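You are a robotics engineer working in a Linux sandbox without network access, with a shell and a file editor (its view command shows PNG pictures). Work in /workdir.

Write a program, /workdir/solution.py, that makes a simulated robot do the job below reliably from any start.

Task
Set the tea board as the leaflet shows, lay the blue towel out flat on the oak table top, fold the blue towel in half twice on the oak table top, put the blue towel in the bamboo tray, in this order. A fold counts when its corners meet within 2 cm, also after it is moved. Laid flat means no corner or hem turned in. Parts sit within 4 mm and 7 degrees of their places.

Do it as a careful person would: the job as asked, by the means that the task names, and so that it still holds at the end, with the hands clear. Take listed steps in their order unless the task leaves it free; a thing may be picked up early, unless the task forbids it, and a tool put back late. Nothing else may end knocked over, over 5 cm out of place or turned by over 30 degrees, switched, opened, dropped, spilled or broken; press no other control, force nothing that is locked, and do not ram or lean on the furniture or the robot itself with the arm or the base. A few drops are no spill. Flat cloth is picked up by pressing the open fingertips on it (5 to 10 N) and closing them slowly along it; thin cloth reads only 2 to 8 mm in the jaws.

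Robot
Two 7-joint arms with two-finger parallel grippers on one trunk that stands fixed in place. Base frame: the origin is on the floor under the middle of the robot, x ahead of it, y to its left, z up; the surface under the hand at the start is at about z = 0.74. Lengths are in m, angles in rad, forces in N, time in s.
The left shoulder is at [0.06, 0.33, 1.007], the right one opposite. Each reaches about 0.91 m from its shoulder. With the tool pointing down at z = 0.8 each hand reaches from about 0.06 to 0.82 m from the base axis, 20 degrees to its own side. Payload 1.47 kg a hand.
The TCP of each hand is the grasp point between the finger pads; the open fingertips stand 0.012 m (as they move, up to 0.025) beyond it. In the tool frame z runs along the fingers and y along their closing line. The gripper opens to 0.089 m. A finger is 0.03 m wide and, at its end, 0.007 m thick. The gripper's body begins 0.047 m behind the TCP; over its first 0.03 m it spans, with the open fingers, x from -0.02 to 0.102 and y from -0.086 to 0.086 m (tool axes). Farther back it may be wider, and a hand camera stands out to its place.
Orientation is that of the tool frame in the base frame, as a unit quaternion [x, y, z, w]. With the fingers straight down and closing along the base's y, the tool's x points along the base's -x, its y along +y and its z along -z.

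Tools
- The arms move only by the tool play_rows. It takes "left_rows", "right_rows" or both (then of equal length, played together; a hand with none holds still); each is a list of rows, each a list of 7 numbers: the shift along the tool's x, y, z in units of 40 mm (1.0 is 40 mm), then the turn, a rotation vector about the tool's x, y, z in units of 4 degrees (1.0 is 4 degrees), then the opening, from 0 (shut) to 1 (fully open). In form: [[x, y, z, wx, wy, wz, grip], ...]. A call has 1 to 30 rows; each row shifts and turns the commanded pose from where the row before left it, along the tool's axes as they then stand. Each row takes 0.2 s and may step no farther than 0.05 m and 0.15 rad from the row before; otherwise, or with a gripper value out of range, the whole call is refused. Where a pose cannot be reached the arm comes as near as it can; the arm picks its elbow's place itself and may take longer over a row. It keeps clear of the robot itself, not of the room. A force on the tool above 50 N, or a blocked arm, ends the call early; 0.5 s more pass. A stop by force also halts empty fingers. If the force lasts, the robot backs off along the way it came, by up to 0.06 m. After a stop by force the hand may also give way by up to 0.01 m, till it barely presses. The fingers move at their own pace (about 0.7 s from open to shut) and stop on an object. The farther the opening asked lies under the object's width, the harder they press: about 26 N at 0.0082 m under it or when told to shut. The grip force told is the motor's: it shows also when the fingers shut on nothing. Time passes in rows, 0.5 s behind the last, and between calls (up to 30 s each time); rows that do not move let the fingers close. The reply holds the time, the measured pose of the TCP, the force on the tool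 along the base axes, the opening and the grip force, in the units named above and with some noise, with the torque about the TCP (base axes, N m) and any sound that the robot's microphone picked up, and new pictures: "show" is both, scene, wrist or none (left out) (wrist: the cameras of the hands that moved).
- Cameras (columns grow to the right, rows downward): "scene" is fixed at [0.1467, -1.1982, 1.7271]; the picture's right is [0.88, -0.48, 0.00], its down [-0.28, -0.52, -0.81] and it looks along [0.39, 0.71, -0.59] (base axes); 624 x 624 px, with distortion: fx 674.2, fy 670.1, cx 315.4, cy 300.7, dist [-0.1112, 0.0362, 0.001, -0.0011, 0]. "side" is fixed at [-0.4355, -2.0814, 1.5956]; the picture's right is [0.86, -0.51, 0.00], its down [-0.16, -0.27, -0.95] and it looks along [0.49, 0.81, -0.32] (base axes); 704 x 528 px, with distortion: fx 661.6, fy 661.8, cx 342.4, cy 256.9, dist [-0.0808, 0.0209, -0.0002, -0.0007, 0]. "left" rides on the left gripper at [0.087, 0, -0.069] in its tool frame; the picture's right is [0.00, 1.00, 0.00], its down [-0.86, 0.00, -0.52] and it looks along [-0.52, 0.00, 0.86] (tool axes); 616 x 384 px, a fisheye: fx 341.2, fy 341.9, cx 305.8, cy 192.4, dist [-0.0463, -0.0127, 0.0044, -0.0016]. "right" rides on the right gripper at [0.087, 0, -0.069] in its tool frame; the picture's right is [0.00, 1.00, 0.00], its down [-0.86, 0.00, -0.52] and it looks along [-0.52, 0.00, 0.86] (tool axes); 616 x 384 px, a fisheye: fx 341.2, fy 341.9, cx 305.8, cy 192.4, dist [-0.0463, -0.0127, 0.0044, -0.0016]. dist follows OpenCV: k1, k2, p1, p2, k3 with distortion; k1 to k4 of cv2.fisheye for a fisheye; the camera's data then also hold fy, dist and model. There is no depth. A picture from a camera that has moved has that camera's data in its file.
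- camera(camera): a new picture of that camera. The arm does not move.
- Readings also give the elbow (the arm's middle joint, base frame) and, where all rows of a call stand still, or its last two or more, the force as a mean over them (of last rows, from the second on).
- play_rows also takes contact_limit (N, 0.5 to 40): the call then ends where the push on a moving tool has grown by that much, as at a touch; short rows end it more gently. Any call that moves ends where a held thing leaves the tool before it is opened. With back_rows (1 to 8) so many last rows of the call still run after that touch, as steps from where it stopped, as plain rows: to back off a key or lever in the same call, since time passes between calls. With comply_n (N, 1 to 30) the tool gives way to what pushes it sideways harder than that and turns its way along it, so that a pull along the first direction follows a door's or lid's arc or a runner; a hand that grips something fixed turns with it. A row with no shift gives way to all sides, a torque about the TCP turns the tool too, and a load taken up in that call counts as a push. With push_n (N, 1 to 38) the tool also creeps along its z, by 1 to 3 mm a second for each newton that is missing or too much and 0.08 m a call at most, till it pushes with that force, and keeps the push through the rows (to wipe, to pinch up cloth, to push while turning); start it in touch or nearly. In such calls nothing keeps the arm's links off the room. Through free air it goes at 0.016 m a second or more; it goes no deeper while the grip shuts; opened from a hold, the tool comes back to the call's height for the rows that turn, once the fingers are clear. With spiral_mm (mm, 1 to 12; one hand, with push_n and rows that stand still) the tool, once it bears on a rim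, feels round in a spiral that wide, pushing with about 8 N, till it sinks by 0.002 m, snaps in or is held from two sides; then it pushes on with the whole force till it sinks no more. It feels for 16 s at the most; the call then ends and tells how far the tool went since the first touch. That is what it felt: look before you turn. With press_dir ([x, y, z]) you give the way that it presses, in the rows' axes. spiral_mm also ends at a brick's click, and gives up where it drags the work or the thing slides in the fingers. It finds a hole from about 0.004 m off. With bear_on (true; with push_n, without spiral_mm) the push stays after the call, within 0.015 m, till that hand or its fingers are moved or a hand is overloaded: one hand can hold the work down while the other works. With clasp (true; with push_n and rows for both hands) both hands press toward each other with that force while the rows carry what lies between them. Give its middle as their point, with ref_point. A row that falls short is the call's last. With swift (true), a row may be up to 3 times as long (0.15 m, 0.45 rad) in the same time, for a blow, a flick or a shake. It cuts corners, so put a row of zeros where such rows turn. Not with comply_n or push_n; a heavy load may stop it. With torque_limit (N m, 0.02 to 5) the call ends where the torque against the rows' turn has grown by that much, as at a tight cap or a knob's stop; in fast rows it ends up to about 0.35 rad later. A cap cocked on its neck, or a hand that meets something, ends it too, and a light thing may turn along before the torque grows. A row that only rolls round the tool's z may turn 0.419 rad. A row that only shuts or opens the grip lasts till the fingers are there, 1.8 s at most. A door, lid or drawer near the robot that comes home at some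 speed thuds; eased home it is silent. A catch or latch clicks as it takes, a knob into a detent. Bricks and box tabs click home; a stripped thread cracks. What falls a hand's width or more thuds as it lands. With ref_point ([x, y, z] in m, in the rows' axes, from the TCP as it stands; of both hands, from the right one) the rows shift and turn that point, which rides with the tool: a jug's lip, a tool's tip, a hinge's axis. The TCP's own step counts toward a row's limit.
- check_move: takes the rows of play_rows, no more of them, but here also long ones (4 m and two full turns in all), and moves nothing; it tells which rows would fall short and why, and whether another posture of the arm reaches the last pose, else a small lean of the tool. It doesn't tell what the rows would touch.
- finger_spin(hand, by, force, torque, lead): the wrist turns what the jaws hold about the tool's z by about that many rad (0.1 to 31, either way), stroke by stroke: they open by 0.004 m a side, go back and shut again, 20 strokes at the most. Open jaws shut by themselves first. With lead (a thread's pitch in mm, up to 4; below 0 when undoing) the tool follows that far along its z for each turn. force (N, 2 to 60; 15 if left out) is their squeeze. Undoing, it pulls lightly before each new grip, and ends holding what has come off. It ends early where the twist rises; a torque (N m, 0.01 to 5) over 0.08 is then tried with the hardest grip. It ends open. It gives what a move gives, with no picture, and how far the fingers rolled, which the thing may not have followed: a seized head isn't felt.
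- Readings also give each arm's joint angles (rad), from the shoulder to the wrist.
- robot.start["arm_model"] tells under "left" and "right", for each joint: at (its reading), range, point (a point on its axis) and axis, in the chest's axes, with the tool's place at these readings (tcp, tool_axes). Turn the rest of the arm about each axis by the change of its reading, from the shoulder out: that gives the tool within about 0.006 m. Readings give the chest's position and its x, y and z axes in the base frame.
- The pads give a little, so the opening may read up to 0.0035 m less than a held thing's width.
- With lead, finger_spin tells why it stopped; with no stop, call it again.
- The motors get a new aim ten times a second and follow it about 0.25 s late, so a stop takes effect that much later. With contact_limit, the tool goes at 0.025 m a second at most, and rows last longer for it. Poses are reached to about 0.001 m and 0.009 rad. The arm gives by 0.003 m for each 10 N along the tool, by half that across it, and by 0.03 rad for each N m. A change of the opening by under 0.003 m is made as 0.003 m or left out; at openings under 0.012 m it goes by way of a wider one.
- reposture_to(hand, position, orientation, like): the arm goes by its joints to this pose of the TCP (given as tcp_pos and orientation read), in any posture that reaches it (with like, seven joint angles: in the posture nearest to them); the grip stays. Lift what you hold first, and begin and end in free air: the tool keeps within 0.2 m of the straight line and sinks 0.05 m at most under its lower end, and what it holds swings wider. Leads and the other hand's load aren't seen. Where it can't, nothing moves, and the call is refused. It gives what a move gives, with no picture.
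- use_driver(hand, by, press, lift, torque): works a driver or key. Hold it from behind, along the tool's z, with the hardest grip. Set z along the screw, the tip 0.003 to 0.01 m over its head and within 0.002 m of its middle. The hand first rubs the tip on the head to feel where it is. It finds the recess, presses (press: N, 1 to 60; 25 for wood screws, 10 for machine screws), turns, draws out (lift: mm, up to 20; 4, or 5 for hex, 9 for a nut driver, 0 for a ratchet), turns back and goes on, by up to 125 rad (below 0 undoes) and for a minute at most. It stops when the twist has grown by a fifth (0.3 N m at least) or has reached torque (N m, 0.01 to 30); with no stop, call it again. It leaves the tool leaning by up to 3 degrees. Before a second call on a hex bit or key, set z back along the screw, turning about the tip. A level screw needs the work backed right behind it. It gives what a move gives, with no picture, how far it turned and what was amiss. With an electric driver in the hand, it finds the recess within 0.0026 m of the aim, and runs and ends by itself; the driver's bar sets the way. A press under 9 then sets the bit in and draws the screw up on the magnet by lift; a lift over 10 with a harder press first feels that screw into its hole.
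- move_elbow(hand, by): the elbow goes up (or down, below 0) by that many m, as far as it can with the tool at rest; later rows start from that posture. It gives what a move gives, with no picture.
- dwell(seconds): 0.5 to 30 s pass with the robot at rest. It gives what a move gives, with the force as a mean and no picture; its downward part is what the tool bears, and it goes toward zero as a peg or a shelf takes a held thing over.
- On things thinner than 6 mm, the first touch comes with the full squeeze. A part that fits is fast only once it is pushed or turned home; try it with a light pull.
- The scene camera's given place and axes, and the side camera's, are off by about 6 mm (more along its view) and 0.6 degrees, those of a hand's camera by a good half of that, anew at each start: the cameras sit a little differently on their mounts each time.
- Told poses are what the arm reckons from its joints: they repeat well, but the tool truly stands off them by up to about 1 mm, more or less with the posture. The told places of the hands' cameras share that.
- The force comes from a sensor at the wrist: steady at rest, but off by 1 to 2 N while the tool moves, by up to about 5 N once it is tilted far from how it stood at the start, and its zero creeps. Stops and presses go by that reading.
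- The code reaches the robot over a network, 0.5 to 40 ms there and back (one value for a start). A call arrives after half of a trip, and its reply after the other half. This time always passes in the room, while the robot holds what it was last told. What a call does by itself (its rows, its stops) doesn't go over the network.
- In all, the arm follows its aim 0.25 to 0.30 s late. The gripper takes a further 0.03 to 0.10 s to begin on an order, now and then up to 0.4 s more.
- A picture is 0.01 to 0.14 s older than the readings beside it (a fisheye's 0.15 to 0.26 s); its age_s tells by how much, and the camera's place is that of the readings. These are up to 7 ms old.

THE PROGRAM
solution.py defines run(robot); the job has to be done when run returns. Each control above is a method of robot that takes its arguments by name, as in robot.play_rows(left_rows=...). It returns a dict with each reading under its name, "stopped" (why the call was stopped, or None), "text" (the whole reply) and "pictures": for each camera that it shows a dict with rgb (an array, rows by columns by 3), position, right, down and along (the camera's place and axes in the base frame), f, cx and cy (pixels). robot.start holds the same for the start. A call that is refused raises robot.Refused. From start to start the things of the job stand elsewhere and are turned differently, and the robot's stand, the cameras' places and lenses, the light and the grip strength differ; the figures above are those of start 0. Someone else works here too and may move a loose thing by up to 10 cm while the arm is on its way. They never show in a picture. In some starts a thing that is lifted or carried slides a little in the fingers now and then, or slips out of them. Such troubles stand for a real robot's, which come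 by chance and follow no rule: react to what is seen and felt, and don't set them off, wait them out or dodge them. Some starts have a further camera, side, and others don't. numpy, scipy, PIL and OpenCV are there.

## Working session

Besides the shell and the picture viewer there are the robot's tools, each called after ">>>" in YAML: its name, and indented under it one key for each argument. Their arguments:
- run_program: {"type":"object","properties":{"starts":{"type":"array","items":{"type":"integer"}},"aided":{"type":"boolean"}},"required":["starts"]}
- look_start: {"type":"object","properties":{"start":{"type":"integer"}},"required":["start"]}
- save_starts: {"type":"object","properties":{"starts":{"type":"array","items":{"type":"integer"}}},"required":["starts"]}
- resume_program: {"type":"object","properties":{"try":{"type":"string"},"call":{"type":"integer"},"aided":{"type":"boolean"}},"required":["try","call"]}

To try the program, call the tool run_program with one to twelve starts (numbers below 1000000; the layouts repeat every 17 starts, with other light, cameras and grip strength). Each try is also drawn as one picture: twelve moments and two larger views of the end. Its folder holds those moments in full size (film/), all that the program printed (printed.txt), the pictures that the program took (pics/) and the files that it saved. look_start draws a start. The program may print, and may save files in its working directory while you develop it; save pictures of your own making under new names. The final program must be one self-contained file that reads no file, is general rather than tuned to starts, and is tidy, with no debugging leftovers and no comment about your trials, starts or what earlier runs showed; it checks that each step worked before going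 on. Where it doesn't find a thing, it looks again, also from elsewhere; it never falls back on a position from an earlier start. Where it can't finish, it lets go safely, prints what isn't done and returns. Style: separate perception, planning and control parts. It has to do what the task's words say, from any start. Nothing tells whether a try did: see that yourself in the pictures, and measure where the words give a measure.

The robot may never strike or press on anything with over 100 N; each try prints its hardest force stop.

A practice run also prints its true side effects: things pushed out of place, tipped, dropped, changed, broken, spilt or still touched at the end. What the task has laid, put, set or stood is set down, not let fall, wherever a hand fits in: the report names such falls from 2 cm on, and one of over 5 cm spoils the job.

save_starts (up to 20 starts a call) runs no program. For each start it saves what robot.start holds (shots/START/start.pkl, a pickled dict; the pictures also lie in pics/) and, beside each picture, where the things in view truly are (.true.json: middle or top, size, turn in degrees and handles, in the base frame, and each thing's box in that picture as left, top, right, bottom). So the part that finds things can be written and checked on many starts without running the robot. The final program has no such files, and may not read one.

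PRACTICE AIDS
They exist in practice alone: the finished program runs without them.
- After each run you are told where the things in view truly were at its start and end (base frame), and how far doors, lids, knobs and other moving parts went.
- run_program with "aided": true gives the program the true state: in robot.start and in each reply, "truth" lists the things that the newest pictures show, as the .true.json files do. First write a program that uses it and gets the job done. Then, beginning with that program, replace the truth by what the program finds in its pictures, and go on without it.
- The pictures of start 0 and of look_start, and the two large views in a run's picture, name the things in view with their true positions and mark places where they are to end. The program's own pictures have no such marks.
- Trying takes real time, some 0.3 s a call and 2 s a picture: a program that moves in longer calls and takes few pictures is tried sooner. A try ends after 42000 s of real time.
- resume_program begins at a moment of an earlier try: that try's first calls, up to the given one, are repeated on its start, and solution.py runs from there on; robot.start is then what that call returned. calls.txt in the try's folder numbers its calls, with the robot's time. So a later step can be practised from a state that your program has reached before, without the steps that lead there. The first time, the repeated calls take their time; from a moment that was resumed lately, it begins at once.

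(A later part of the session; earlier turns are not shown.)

>>> run_program:
  starts: [5,22,39,56,73,90,13,30,47,64,81,98]
  aided: true

```text
start 5: the program ran to its end; ended at 218 s after 113 calls; force stops 0; side effects: none; picture: runs/013_start5/film.png
truly, at the start (base frame, m): tea board middle [0.508, -0.208, 0.748], turned -89.0 degrees; clay teapot middle [0.331, -0.415, 0.772], turned -112.0 degrees; tea infuser middle [0.248, -0.252, 0.759], turned -52.0 degrees; teapot lid middle [0.305, -0.147, 0.756], turned 81.0 degrees; tea cup middle [0.213, -0.045, 0.76], turned 28.0 degrees; tea cup middle [0.328, -0.036, 0.76], turned -83.0 degrees; tea cup middle [0.35, -0.261, 0.76], turned -89.0 degrees; tea cup middle [0.427, -0.02, 0.76], turned -134.0 degrees; blue towel middle [0.429, 0.145, 0.757], its own corners [[0.466, 0.195, 0.745], [0.459, 0.072, 0.741], [0.281, 0.133, 0.741], [0.445, 0.275, 0.741]], 34% lying open; oak table top top [0.515, 0.06, 0.74], turned -90.0 degrees; cloth tray top [0.33, 0.41, 0.745], turned -90.0 degrees; tea set leaflet middle [0.714, -0.14, 0.873], turned -89.0 degrees; bamboo tray middle [0.33, 0.41, 0.751], turned -90.0 degrees
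truly, at the end (base frame, m): tea board middle [0.508, -0.208, 0.748], turned -89.0 degrees; clay teapot middle [0.331, -0.415, 0.772], turned -112.0 degrees; tea infuser middle [0.248, -0.252, 0.759], turned -52.0 degrees; teapot lid middle [0.305, -0.147, 0.756], turned 81.0 degrees; tea cup middle [0.213, -0.045, 0.76], turned 28.0 degrees; tea cup middle [0.328, -0.036, 0.76], turned -83.0 degrees; tea cup middle [0.35, -0.261, 0.76], turned -89.0 degrees; tea cup middle [0.427, -0.02, 0.76], turned -134.0 degrees; blue towel middle [0.426, 0.21, 0.751], its own corners [[0.514, 0.207, 0.741], [0.452, 0.052, 0.742], [0.236, 0.228, 0.742], [0.474, 0.348, 0.741]], 62% lying open; oak table top top [0.515, 0.06, 0.74], turned -90.0 degrees; cloth tray top [0.321, 0.411, 0.745], turned -93.0 degrees; bamboo tray middle [0.321, 0.411, 0.751], turned -93.0 degrees

start 22: the program ran to its end; ended at 189 s after 84 calls; force stops 0; side effects: none; picture: runs/013_start22/film.png
truly, at the start (base frame, m): tea board middle [0.508, -0.208, 0.748], turned -89.0 degrees; clay teapot middle [0.331, -0.415, 0.772], turned -112.0 degrees; tea infuser middle [0.248, -0.252, 0.759], turned -52.0 degrees; teapot lid middle [0.305, -0.147, 0.756], turned 81.0 degrees; tea cup middle [0.213, -0.045, 0.76], turned 28.0 degrees; tea cup middle [0.328, -0.036, 0.76], turned -83.0 degrees; tea cup middle [0.35, -0.261, 0.76], turned -89.0 degrees; tea cup middle [0.427, -0.02, 0.76], turned -134.0 degrees; blue towel middle [0.429, 0.145, 0.757], its own corners [[0.466, 0.195, 0.745], [0.459, 0.071, 0.741], [0.282, 0.133, 0.741], [0.445, 0.274, 0.741]], 34% lying open; oak table top top [0.515, 0.06, 0.74], turned -90.0 degrees; cloth tray top [0.33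, 0.41, 0.745], turned -90.0 degrees; bamboo tray middle [0.33, 0.41, 0.751], turned -90.0 degrees; tea set leaflet middle [0.714, -0.14, 0.873], turned -89.0 degrees
truly, at the end (base frame, m): tea board middle [0.508, -0.208, 0.748], turned -89.0 degrees; clay teapot middle [0.331, -0.415, 0.772], turned -112.0 degrees; tea infuser middle [0.248, -0.252, 0.759], turned -52.0 degrees; teapot lid middle [0.305, -0.147, 0.756], turned 81.0 degrees; tea cup middle [0.213, -0.045, 0.76], turned 28.0 degrees; tea cup middle [0.328, -0.036, 0.761], turned -83.0 degrees; tea cup middle [0.35, -0.261, 0.76], turned -89.0 degrees; tea cup middle [0.446, -0.018, 0.761], turned -142.0 degrees; blue towel middle [0.459, 0.079, 0.748], its own corners [[0.301, 0.186, 0.741], [0.385, -0.065, 0.741], [0.546, -0.031, 0.744], [0.497, 0.218, 0.742]], 69% lying open; oak table top top [0.515, 0.06, 0.74], turned -90.0 degrees; cloth tray top [0.33, 0.41, 0.745], turned -90.0 degrees; bamboo tray middle [0.33, 0.41, 0.751], turned -90.0 degrees; tea set leaflet middle [0.714, -0.14, 0.873], turned -89.0 degrees

start 39: the program ran to its end; ended at 199 s after 102 calls; force stops 0; side effects: none; picture: runs/013_start39/film.png
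truly, at the start (base frame, m): tea board middle [0.508, -0.208, 0.748], turned -89.0 degrees; clay teapot middle [0.331, -0.415, 0.772], turned -112.0 degrees; tea infuser middle [0.248, -0.252, 0.759], turned -52.0 degrees; teapot lid middle [0.305, -0.147, 0.756], turned 81.0 degrees; tea cup middle [0.213, -0.045, 0.76], turned 28.0 degrees; tea cup middle [0.328, -0.036, 0.76], turned -83.0 degrees; tea cup middle [0.35, -0.261, 0.76], turned -89.0 degrees; tea cup middle [0.427, -0.02, 0.76], turned -134.0 degrees; blue towel middle [0.429, 0.145, 0.757], its own corners [[0.466, 0.195, 0.745], [0.459, 0.071, 0.741], [0.282, 0.133, 0.741], [0.445, 0.274, 0.741]], 34% lying open; oak table top top [0.515, 0.06, 0.74], turned -90.0 degrees; cloth tray top [0.33, 0.41, 0.745], turned -90.0 degrees; bamboo tray middle [0.33, 0.41, 0.751], turned -90.0 degrees; tea set leaflet middle [0.714, -0.14, 0.873], turned -89.0 degrees
truly, at the end (base frame, m): tea board middle [0.508, -0.208, 0.748], turned -89.0 degrees; clay teapot middle [0.331, -0.415, 0.772], turned -112.0 degrees; tea infuser middle [0.248, -0.252, 0.759], turned -52.0 degrees; teapot lid middle [0.305, -0.147, 0.756], turned 81.0 degrees; tea cup middle [0.213, -0.045, 0.76], turned 28.0 degrees; tea cup middle [0.326, -0.038, 0.761], turned -83.0 degrees; tea cup middle [0.35, -0.261, 0.76], turned -89.0 degrees; tea cup middle [0.431, -0.028, 0.761], turned -125.0 degrees; blue towel middle [0.433, 0.087, 0.744], its own corners [[0.278, 0.196, 0.741], [0.373, -0.05, 0.75], [0.514, -0.039, 0.743], [0.459, 0.228, 0.743]], 69% lying open; oak table top top [0.515, 0.06, 0.74], turned -90.0 degrees; cloth tray top [0.33, 0.41, 0.745], turned -90.0 degrees; bamboo tray middle [0.33, 0.41, 0.751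], turned -90.0 degrees; tea set leaflet middle [0.714, -0.14, 0.873], turned -89.0 degrees

start 56: the program ran to its end; ended at 203 s after 138 calls; force stops 0; side effects: none; picture: runs/013_start56/film.png
truly, at the start (base frame, m): tea board middle [0.508, -0.208, 0.748], turned -89.0 degrees; clay teapot middle [0.331, -0.415, 0.772], turned -112.0 degrees; tea infuser middle [0.248, -0.252, 0.759], turned -52.0 degrees; teapot lid middle [0.305, -0.147, 0.756], turned 81.0 degrees; tea cup middle [0.213, -0.045, 0.76], turned 28.0 degrees; tea cup middle [0.328, -0.036, 0.76], turned -83.0 degrees; tea cup middle [0.35, -0.261, 0.76], turned -89.0 degrees; tea cup middle [0.427, -0.02, 0.76], turned -134.0 degrees; blue towel middle [0.429, 0.145, 0.757], its own corners [[0.466, 0.195, 0.745], [0.459, 0.072, 0.741], [0.281, 0.133, 0.741], [0.445, 0.275, 0.741]], 34% lying open; oak table top top [0.515, 0.06, 0.74], turned -90.0 degrees; cloth tray top [0.33, 0.41, 0.745], turned -90.0 degrees; tea set leaflet middle [0.714, -0.14, 0.873], turned -89.0 degrees; bamboo tray middle [0.33, 0.41, 0.751], turned -90.0 degrees
truly, at the end (base frame, m): tea board middle [0.508, -0.208, 0.748], turned -89.0 degrees; clay teapot middle [0.331, -0.415, 0.772], turned -112.0 degrees; tea infuser middle [0.248, -0.252, 0.759], turned -52.0 degrees; teapot lid middle [0.305, -0.147, 0.756], turned 81.0 degrees; tea cup middle [0.213, -0.045, 0.76], turned 28.0 degrees; tea cup middle [0.326, -0.045, 0.761], turned -89.0 degrees; tea cup middle [0.35, -0.261, 0.76], turned -89.0 degrees; tea cup middle [0.428, -0.02, 0.761], turned -133.0 degrees; blue towel middle [0.378, 0.136, 0.742], its own corners [[0.216, 0.209, 0.741], [0.305,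 -0.027, 0.744], [0.498, 0.023, 0.744], [0.403, 0.279, 0.742]], 81% lying open; oak table top top [0.515, 0.06, 0.74], turned -90.0 degrees; cloth tray top [0.33, 0.41, 0.745], turned -90.0 degrees; bamboo tray middle [0.33, 0.41, 0.751], turned -90.0 degrees; tea set leaflet middle [0.714, -0.14, 0.873], turned -89.0 degrees

start 73: the program ran to its end; ended at 234 s after 129 calls; force stops 0; side effects: none; picture: runs/013_start73/film.png
truly, at the start (base frame, m): tea board middle [0.508, -0.208, 0.748], turned -89.0 degrees; clay teapot middle [0.331, -0.415, 0.772], turned -112.0 degrees; tea infuser middle [0.248, -0.252, 0.759], turned -52.0 degrees; teapot lid middle [0.305, -0.147, 0.756], turned 81.0 degrees; tea cup middle [0.213, -0.045, 0.76], turned 28.0 degrees; tea cup middle [0.328, -0.036, 0.76], turned -83.0 degrees; tea cup middle [0.35, -0.261, 0.76], turned -89.0 degrees; tea cup middle [0.427, -0.02, 0.76], turned -134.0 degrees; blue towel middle [0.429, 0.145, 0.757], its own corners [[0.466, 0.195, 0.745], [0.459, 0.072, 0.741], [0.281, 0.133, 0.741], [0.445, 0.275, 0.741]], 34% lying open; oak table top top [0.515, 0.06, 0.74], turned -90.0 degrees; cloth tray top [0.33, 0.41, 0.745], turned -90.0 degrees; tea set leaflet middle [0.714, -0.14, 0.873], turned -89.0 degrees; bamboo tray middle [0.33, 0.41, 0.751], turned -90.0 degrees
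truly, at the end (base frame, m): tea board middle [0.508, -0.208, 0.748], turned -89.0 degrees; clay teapot middle [0.331, -0.415, 0.772], turned -112.0 degrees; tea infuser middle [0.248, -0.252, 0.759], turned -52.0 degrees; teapot lid middle [0.305, -0.147, 0.756], turned 81.0 degrees; tea cup middle [0.213, -0.045, 0.76], turned 28.0 degrees; tea cup middle [0.328, -0.036, 0.76], turned -83.0 degrees; tea cup middle [0.35, -0.261, 0.76], turned -89.0 degrees; tea cup middle [0.427, -0.02, 0.76], turned -134.0 degrees; blue towel middle [0.43, 0.193, 0.751], its own corners [[0.507, 0.208, 0.741], [0.469, 0.053, 0.742], [0.34, 0.15, 0.741], [0.482, 0.34, 0.746]], 51% lying open; oak table top top [0.515, 0.06, 0.74], turned -90.0 degrees; cloth tray top [0.33, 0.411, 0.745], turned -90.0 degrees; bamboo tray middle [0.33, 0.411, 0.751], turned -90.0 degrees

start 90: the program ran to its end; ended at 176 s after 111 calls; force stops 0; side effects: none; picture: runs/013_start90/film.png
truly, at the start (base frame, m): tea board middle [0.508, -0.208, 0.748], turned -89.0 degrees; clay teapot middle [0.331, -0.415, 0.772], turned -112.0 degrees; tea infuser middle [0.248, -0.252, 0.759], turned -52.0 degrees; teapot lid middle [0.305, -0.147, 0.756], turned 81.0 degrees; tea cup middle [0.213, -0.045, 0.76], turned 28.0 degrees; tea cup middle [0.328, -0.036, 0.76], turned -83.0 degrees; tea cup middle [0.35, -0.261, 0.76], turned -89.0 degrees; tea cup middle [0.427, -0.02, 0.76], turned -134.0 degrees; blue towel middle [0.429, 0.145, 0.757], its own corners [[0.466, 0.195, 0.745], [0.459, 0.071, 0.741], [0.282, 0.133, 0.741], [0.445, 0.274, 0.741]], 34% lying open; oak table top top [0.515, 0.06, 0.74], turned -90.0 degrees; cloth tray top [0.33, 0.41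, 0.745], turned -90.0 degrees; bamboo tray middle [0.33, 0.41, 0.751], turned -90.0 degrees; tea set leaflet middle [0.714, -0.14, 0.873], turned -89.0 degrees
truly, at the end (base frame, m): tea board middle [0.508, -0.208, 0.748], turned -89.0 degrees; clay teapot middle [0.331, -0.415, 0.772], turned -112.0 degrees; tea infuser middle [0.248, -0.252, 0.759], turned -52.0 degrees; teapot lid middle [0.305, -0.147, 0.756], turned 81.0 degrees; tea cup middle [0.213, -0.045, 0.76], turned 28.0 degrees; tea cup middle [0.328, -0.036, 0.761], turned -83.0 degrees; tea cup middle [0.35, -0.261, 0.76], turned -89.0 degrees; tea cup middle [0.45, -0.028, 0.761], turned -132.0 degrees; blue towel middle [0.402, 0.057, 0.749], its own corners [[0.244, 0.164, 0.741], [0.392, -0.011, 0.741], [0.498, -0.069, 0.757], [0.429, 0.167, 0.749]], 54% lying open; oak table top top [0.515, 0.06, 0.74], turned -90.0 degrees; cloth tray top [0.33, 0.41, 0.745], turned -90.0 degrees; bamboo tray middle [0.33, 0.41, 0.751], turned -90.0 degrees; tea set leaflet middle [0.714, -0.14, 0.873], turned -89.0 degrees

start 13: the program ran to its end; ended at 180 s after 116 calls; force stops 0; side effects: none; picture: runs/013_start13/film.png
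truly, at the start (base frame, m): tea board middle [0.636, -0.327, 0.748], turned -90.0 degrees; clay teapot middle [0.44, -0.492, 0.772], turned 136.0 degrees; tea infuser middle [0.401, -0.34, 0.759], turned -84.0 degrees; teapot lid middle [0.501, -0.28, 0.756], turned -84.0 degrees; tea cup middle [0.411, -0.169, 0.76], turned 63.0 degrees; tea cup middle [0.561, -0.086, 0.76], turned 121.0 degrees; tea cup middle [0.364, -0.246, 0.76], turned -100.0 degrees; tea cup middle [0.489, -0.197, 0.76], turned -83.0 degrees; blue towel middle [0.542, 0.053, 0.757], its own corners [[0.578, 0.115, 0.745], [0.584, -0.014, 0.741], [0.414, -0.001, 0.741], [0.52, 0.179, 0.741]], 31% lying open; oak table top top [0.665, -0.04, 0.74], turned -90.0 degrees; cloth tray top [0.48, 0.31, 0.745], turned -90.0 degrees; bamboo tray middle [0.48, 0.31, 0.751], turned -90.0 degrees
truly, at the end (base frame, m): tea board middle [0.636, -0.327, 0.748], turned -90.0 degrees; clay teapot middle [0.44, -0.492, 0.772], turned 136.0 degrees; tea infuser middle [0.401, -0.34, 0.759], turned -84.0 degrees; teapot lid middle [0.501, -0.28, 0.756], turned -84.0 degrees; tea cup middle [0.411, -0.169, 0.76], turned 63.0 degrees; tea cup middle [0.561, -0.086, 0.761], turned 121.0 degrees; tea cup middle [0.364, -0.246, 0.76], turned -100.0 degrees; tea cup middle [0.489, -0.197, 0.76], turned -83.0 degrees; blue towel middle [0.617, 0.04, 0.744], its own corners [[0.736, 0.155, 0.741], [0.71, -0.085, 0.765], [0.494, -0.104, 0.742], [0.479, 0.177, 0.741]], 79% lying open; oak table top top [0.665, -0.04, 0.74], turned -90.0 degrees; cloth tray top [0.48, 0.31, 0.745], turned -90.0 degrees; tea set leaflet middle [0.833, -0.277, 0.873], turned -92.0 degrees; bamboo tray middle [0.48, 0.31, 0.751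], turned -90.0 degrees

start 30: the program ran to its end; ended at 204 s after 97 calls; force stops 0; side effects: none; picture: runs/013_start30/film.png
truly, at the start (base frame, m): tea board middle [0.636, -0.327, 0.748], turned -90.0 degrees; clay teapot middle [0.44, -0.492, 0.772], turned 136.0 degrees; tea infuser middle [0.401, -0.34, 0.759], turned -84.0 degrees; teapot lid middle [0.501, -0.28, 0.756], turned -84.0 degrees; tea cup middle [0.411, -0.169, 0.76], turned 63.0 degrees; tea cup middle [0.561, -0.086, 0.76], turned 121.0 degrees; tea cup middle [0.364, -0.246, 0.76], turned -100.0 degrees; tea cup middle [0.489, -0.197, 0.76], turned -83.0 degrees; blue towel middle [0.542, 0.053, 0.757], its own corners [[0.578, 0.115, 0.745], [0.584, -0.014, 0.741], [0.414, -0.001, 0.741], [0.52, 0.179, 0.741]], 31% lying open; oak table top top [0.665, -0.04, 0.74], turned -90.0 degrees; cloth tray top [0.48, 0.31, 0.745], turned -90.0 degrees; bamboo tray middle [0.48, 0.31, 0.751], turned -90.0 degrees
truly, at the end (base frame, m): tea board middle [0.636, -0.327, 0.748], turned -90.0 degrees; clay teapot middle [0.44, -0.492, 0.772], turned 136.0 degrees; tea infuser middle [0.401, -0.34, 0.759], turned -84.0 degrees; teapot lid middle [0.501, -0.28, 0.756], turned -84.0 degrees; tea cup middle [0.411, -0.169, 0.76], turned 63.0 degrees; tea cup middle [0.561, -0.086, 0.761], turned 121.0 degrees; tea cup middle [0.364, -0.246, 0.76], turned -100.0 degrees; tea cup middle [0.489, -0.197, 0.76], turned -83.0 degrees; blue towel middle [0.421, 0.04, 0.738], its own corners [[0.554, 0.186, 0.747], [0.53, -0.085, 0.778], [0.333, -0.084, 0.666], [0.343, 0.106, 0.741]], 71% lying open; oak table top top [0.665, -0.04, 0.74], turned -90.0 degrees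; cloth tray top [0.48, 0.31, 0.745], turned -90.0 degrees; bamboo tray middle [0.48, 0.31, 0.751], turned -90.0 degrees

start 47: the program ran to its end; ended at 223 s after 99 calls; force stops 0; side effects: none; picture: runs/013_start47/film.png
truly, at the start (base frame, m): tea board middle [0.636, -0.327, 0.748], turned -90.0 degrees; clay teapot middle [0.44, -0.492, 0.772], turned 136.0 degrees; tea infuser middle [0.401, -0.34, 0.759], turned -84.0 degrees; teapot lid middle [0.501, -0.28, 0.756], turned -84.0 degrees; tea cup middle [0.411, -0.169, 0.76], turned 63.0 degrees; tea cup middle [0.561, -0.086, 0.76], turned 121.0 degrees; tea cup middle [0.364, -0.246, 0.76], turned -100.0 degrees; tea cup middle [0.489, -0.197, 0.76], turned -83.0 degrees; blue towel middle [0.542, 0.053, 0.757], its own corners [[0.578, 0.115, 0.745], [0.584, -0.014, 0.741], [0.414, -0.001, 0.741], [0.52, 0.179, 0.741]], 31% lying open; oak table top top [0.665, -0.04, 0.74], turned -90.0 degrees; cloth tray top [0.48, 0.31, 0.745], turned -90.0 degrees; bamboo tray middle [0.48, 0.31, 0.751], turned -90.0 degrees
truly, at the end (base frame, m): tea board middle [0.636, -0.327, 0.748], turned -90.0 degrees; clay teapot middle [0.44, -0.492, 0.772], turned 136.0 degrees; tea infuser middle [0.401, -0.34, 0.759], turned -84.0 degrees; teapot lid middle [0.501, -0.28, 0.756], turned -84.0 degrees; tea cup middle [0.411, -0.169, 0.76], turned 63.0 degrees; tea cup middle [0.561, -0.086, 0.76], turned 121.0 degrees; tea cup middle [0.364, -0.246, 0.76], turned -100.0 degrees; tea cup middle [0.489, -0.197, 0.76], turned -83.0 degrees; blue towel middle [0.518, 0.062, 0.754], its own corners [[0.613, 0.114, 0.743], [0.573, -0.018, 0.741], [0.355, -0.025, 0.742], [0.52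, 0.206, 0.747]], 47% lying open; oak table top top [0.665, -0.04, 0.74], turned -90.0 degrees; cloth tray top [0.469, 0.318, 0.745], turned -86.0 degrees; bamboo tray middle [0.469, 0.318, 0.751], turned -86.0 degrees

start 64: the program ran to its end; ended at 218 s after 99 calls; force stops 2, the hardest at 50 N; side effects: cloth tray was pushed out of place; picture: runs/013_start64/film.png
truly, at the start (base frame, m): tea board middle [0.636, -0.327, 0.748], turned -90.0 degrees; clay teapot middle [0.44, -0.492, 0.772], turned 136.0 degrees; tea infuser middle [0.401, -0.34, 0.759], turned -84.0 degrees; teapot lid middle [0.501, -0.28, 0.756], turned -84.0 degrees; tea cup middle [0.411, -0.169, 0.76], turned 63.0 degrees; tea cup middle [0.561, -0.086, 0.76], turned 121.0 degrees; tea cup middle [0.364, -0.246, 0.76], turned -100.0 degrees; tea cup middle [0.489, -0.197, 0.76], turned -83.0 degrees; blue towel middle [0.542, 0.053, 0.757], its own corners [[0.578, 0.115, 0.745], [0.584, -0.014, 0.741], [0.414, -0.001, 0.741], [0.52, 0.179, 0.741]], 31% lying open; oak table top top [0.665, -0.04, 0.74], turned -90.0 degrees; cloth tray top [0.48, 0.31, 0.745], turned -90.0 degrees; tea set leaflet middle [0.833, -0.277, 0.873], turned -92.0 degrees; bamboo tray middle [0.48, 0.31, 0.751], turned -90.0 degrees
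truly, at the end (base frame, m): tea board middle [0.636, -0.327, 0.748], turned -90.0 degrees; clay teapot middle [0.44, -0.492, 0.772], turned 136.0 degrees; tea infuser middle [0.401, -0.34, 0.759], turned -84.0 degrees; teapot lid middle [0.501, -0.28, 0.756], turned -84.0 degrees; tea cup middle [0.411, -0.169, 0.76], turned 63.0 degrees; tea cup middle [0.561, -0.086, 0.76], turned 121.0 degrees; tea cup middle [0.364, -0.246, 0.76], turned -100.0 degrees; tea cup middle [0.489, -0.197, 0.76], turned -83.0 degrees; blue towel middle [0.491, 0.023, 0.753], its own corners [[0.618, 0.079, 0.741], [0.516, -0.037, 0.741], [0.326, -0.067, 0.737], [0.479, 0.116, 0.741]], 46% lying open; oak table top top [0.665, -0.04, 0.74], turned -90.0 degrees; cloth tray top [0.483, 0.222, 0.745], turned -93.0 degrees; bamboo tray middle [0.483, 0.222, 0.751], turned -93.0 degrees

start 81: the program ran to its end; ended at 141 s after 53 calls; force stops 1, the hardest at 62 N; side effects: none; picture: runs/013_start81/film.png
truly, at the start (base frame, m): tea board middle [0.636, -0.327, 0.748], turned -90.0 degrees; clay teapot middle [0.44, -0.492, 0.772], turned 136.0 degrees; tea infuser middle [0.401, -0.34, 0.759], turned -84.0 degrees; teapot lid middle [0.501, -0.28, 0.756], turned -84.0 degrees; tea cup middle [0.411, -0.169, 0.76], turned 63.0 degrees; tea cup middle [0.561, -0.086, 0.76], turned 121.0 degrees; tea cup middle [0.364, -0.246, 0.76], turned -100.0 degrees; tea cup middle [0.489, -0.197, 0.76], turned -83.0 degrees; blue towel middle [0.542, 0.053, 0.757], its own corners [[0.578, 0.115, 0.745], [0.584, -0.014, 0.741], [0.414, -0.001, 0.741], [0.52, 0.179, 0.741]], 31% lying open; oak table top top [0.665, -0.04, 0.74], turned -90.0 degrees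; cloth tray top [0.48, 0.31, 0.745], turned -90.0 degrees; bamboo tray middle [0.48, 0.31, 0.751], turned -90.0 degrees; tea set leaflet middle [0.833, -0.277, 0.873], turned -92.0 degrees
truly, at the end (base frame, m): tea board middle [0.636, -0.327, 0.748], turned -90.0 degrees; clay teapot middle [0.44, -0.492, 0.772], turned 136.0 degrees; tea infuser middle [0.401, -0.34, 0.759], turned -84.0 degrees; teapot lid middle [0.501, -0.28, 0.756], turned -84.0 degrees; tea cup middle [0.411, -0.169, 0.76], turned 63.0 degrees; tea cup middle [0.561, -0.086, 0.76], turned 121.0 degrees; tea cup middle [0.364, -0.246, 0.76], turned -100.0 degrees; tea cup middle [0.489, -0.197, 0.76], turned -83.0 degrees; blue towel middle [0.394, -0.026, 0.753], its own corners [[0.393, -0.07, 0.77], [0.425, -0.055, 0.741], [0.407, -0.032, 0.757], [0.392, 0.117, 0.741]], 25% lying open; oak table top top [0.665, -0.04, 0.74], turned -90.0 degrees; cloth tray top [0.48, 0.31, 0.745], turned -90.0 degrees; bamboo tray middle [0.48, 0.31, 0.751], turned -90.0 degrees
FAILED

start 98: the program ran to its end; ended at 224 s after 134 calls; force stops 0; side effects: none; picture: runs/013_start98/film.png
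truly, at the start (base frame, m): tea board middle [0.636, -0.327, 0.748], turned -90.0 degrees; clay teapot middle [0.44, -0.492, 0.772], turned 136.0 degrees; tea infuser middle [0.401, -0.34, 0.759], turned -84.0 degrees; teapot lid middle [0.501, -0.28, 0.756], turned -84.0 degrees; tea cup middle [0.411, -0.169, 0.76], turned 63.0 degrees; tea cup middle [0.561, -0.086, 0.76], turned 121.0 degrees; tea cup middle [0.364, -0.246, 0.76], turned -100.0 degrees; tea cup middle [0.489, -0.197, 0.76], turned -83.0 degrees; blue towel middle [0.542, 0.053, 0.757], its own corners [[0.578, 0.115, 0.745], [0.584, -0.014, 0.741], [0.414, -0.001, 0.741], [0.52, 0.179, 0.741]], 31% lying open; oak table top top [0.665, -0.04, 0.74], turned -90.0 degrees; cloth tray top [0.48, 0.31, 0.745], turned -90.0 degrees; bamboo tray middle [0.48, 0.31, 0.751], turned -90.0 degrees; tea set leaflet middle [0.833, -0.277, 0.873], turned -92.0 degrees
truly, at the end (base frame, m): tea board middle [0.636, -0.327, 0.748], turned -90.0 degrees; clay teapot middle [0.44, -0.492, 0.772], turned 136.0 degrees; tea infuser middle [0.401, -0.34, 0.759], turned -84.0 degrees; teapot lid middle [0.501, -0.28, 0.756], turned -84.0 degrees; tea cup middle [0.411, -0.169, 0.76], turned 63.0 degrees; tea cup middle [0.548, -0.117, 0.761], turned 85.0 degrees; tea cup middle [0.364, -0.246, 0.76], turned -100.0 degrees; tea cup middle [0.489, -0.197, 0.76], turned -83.0 degrees; blue towel middle [0.571, 0.007, 0.743], its own corners [[0.729, 0.096, 0.741], [0.642, -0.167, 0.752], [0.394, -0.085, 0.741], [0.491, 0.182, 0.744]], 87% lying open; oak table top top [0.665, -0.04, 0.74], turned -90.0 degrees; cloth tray top [0.48, 0.31, 0.745], turned -90.0 degrees; tea set leaflet middle [0.833, -0.277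, 0.873], turned -92.0 degrees; bamboo tray middle [0.48, 0.31, 0.751], turned -90.0 degrees
```

```bash
cd /workdir; ls; ls parts dev; wc -l parts/*.py dev/*.py
```

```text
build.sh
dev
parts
pics
runs
shots
solution.py
start0
dev:
base0.py
cam.py
dbg.py
exp1.py
exp2.py
exp3.py
exp4.py
exp5.py
exp6.py
kites.py
lib.py
logs.sh
mock.py
mont.py
moves.py
states.py
wrap.py

parts:
00_head.py
10_geometry.py
20_view.py
22_tea_sight.py
24_table_sight.py
26_cloth_sight.py
40_plan.py
44_cloth_plan.py
50_control.py
60_station.py
70_tea.py
75_cloth_hands.py
    15 parts/00_head.py
    87 parts/10_geometry.py
    72 parts/20_view.py
   262 parts/22_tea_sight.py
    68 parts/24_table_sight.py
    36 parts/26_cloth_sight.py
   151 parts/40_plan.py
   113 parts/44_cloth_plan.py
   126 parts/50_control.py
    55 parts/60_station.py
   295 parts/70_tea.py
    61 parts/75_cloth_hands.py
    31 dev/base0.py
    23 dev/cam.py
    25 dev/dbg.py
    37 dev/exp1.py
    10 dev/exp2.py
    25 dev/exp3.py
    41 dev/exp4.py
   179 dev/exp5.py
   240 dev/exp6.py
    19 dev/kites.py
    38 dev/lib.py
    60 dev/mock.py
    13 dev/mont.py
    13 dev/moves.py
    22 dev/states.py
    46 dev/wrap.py
  2163 total
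```

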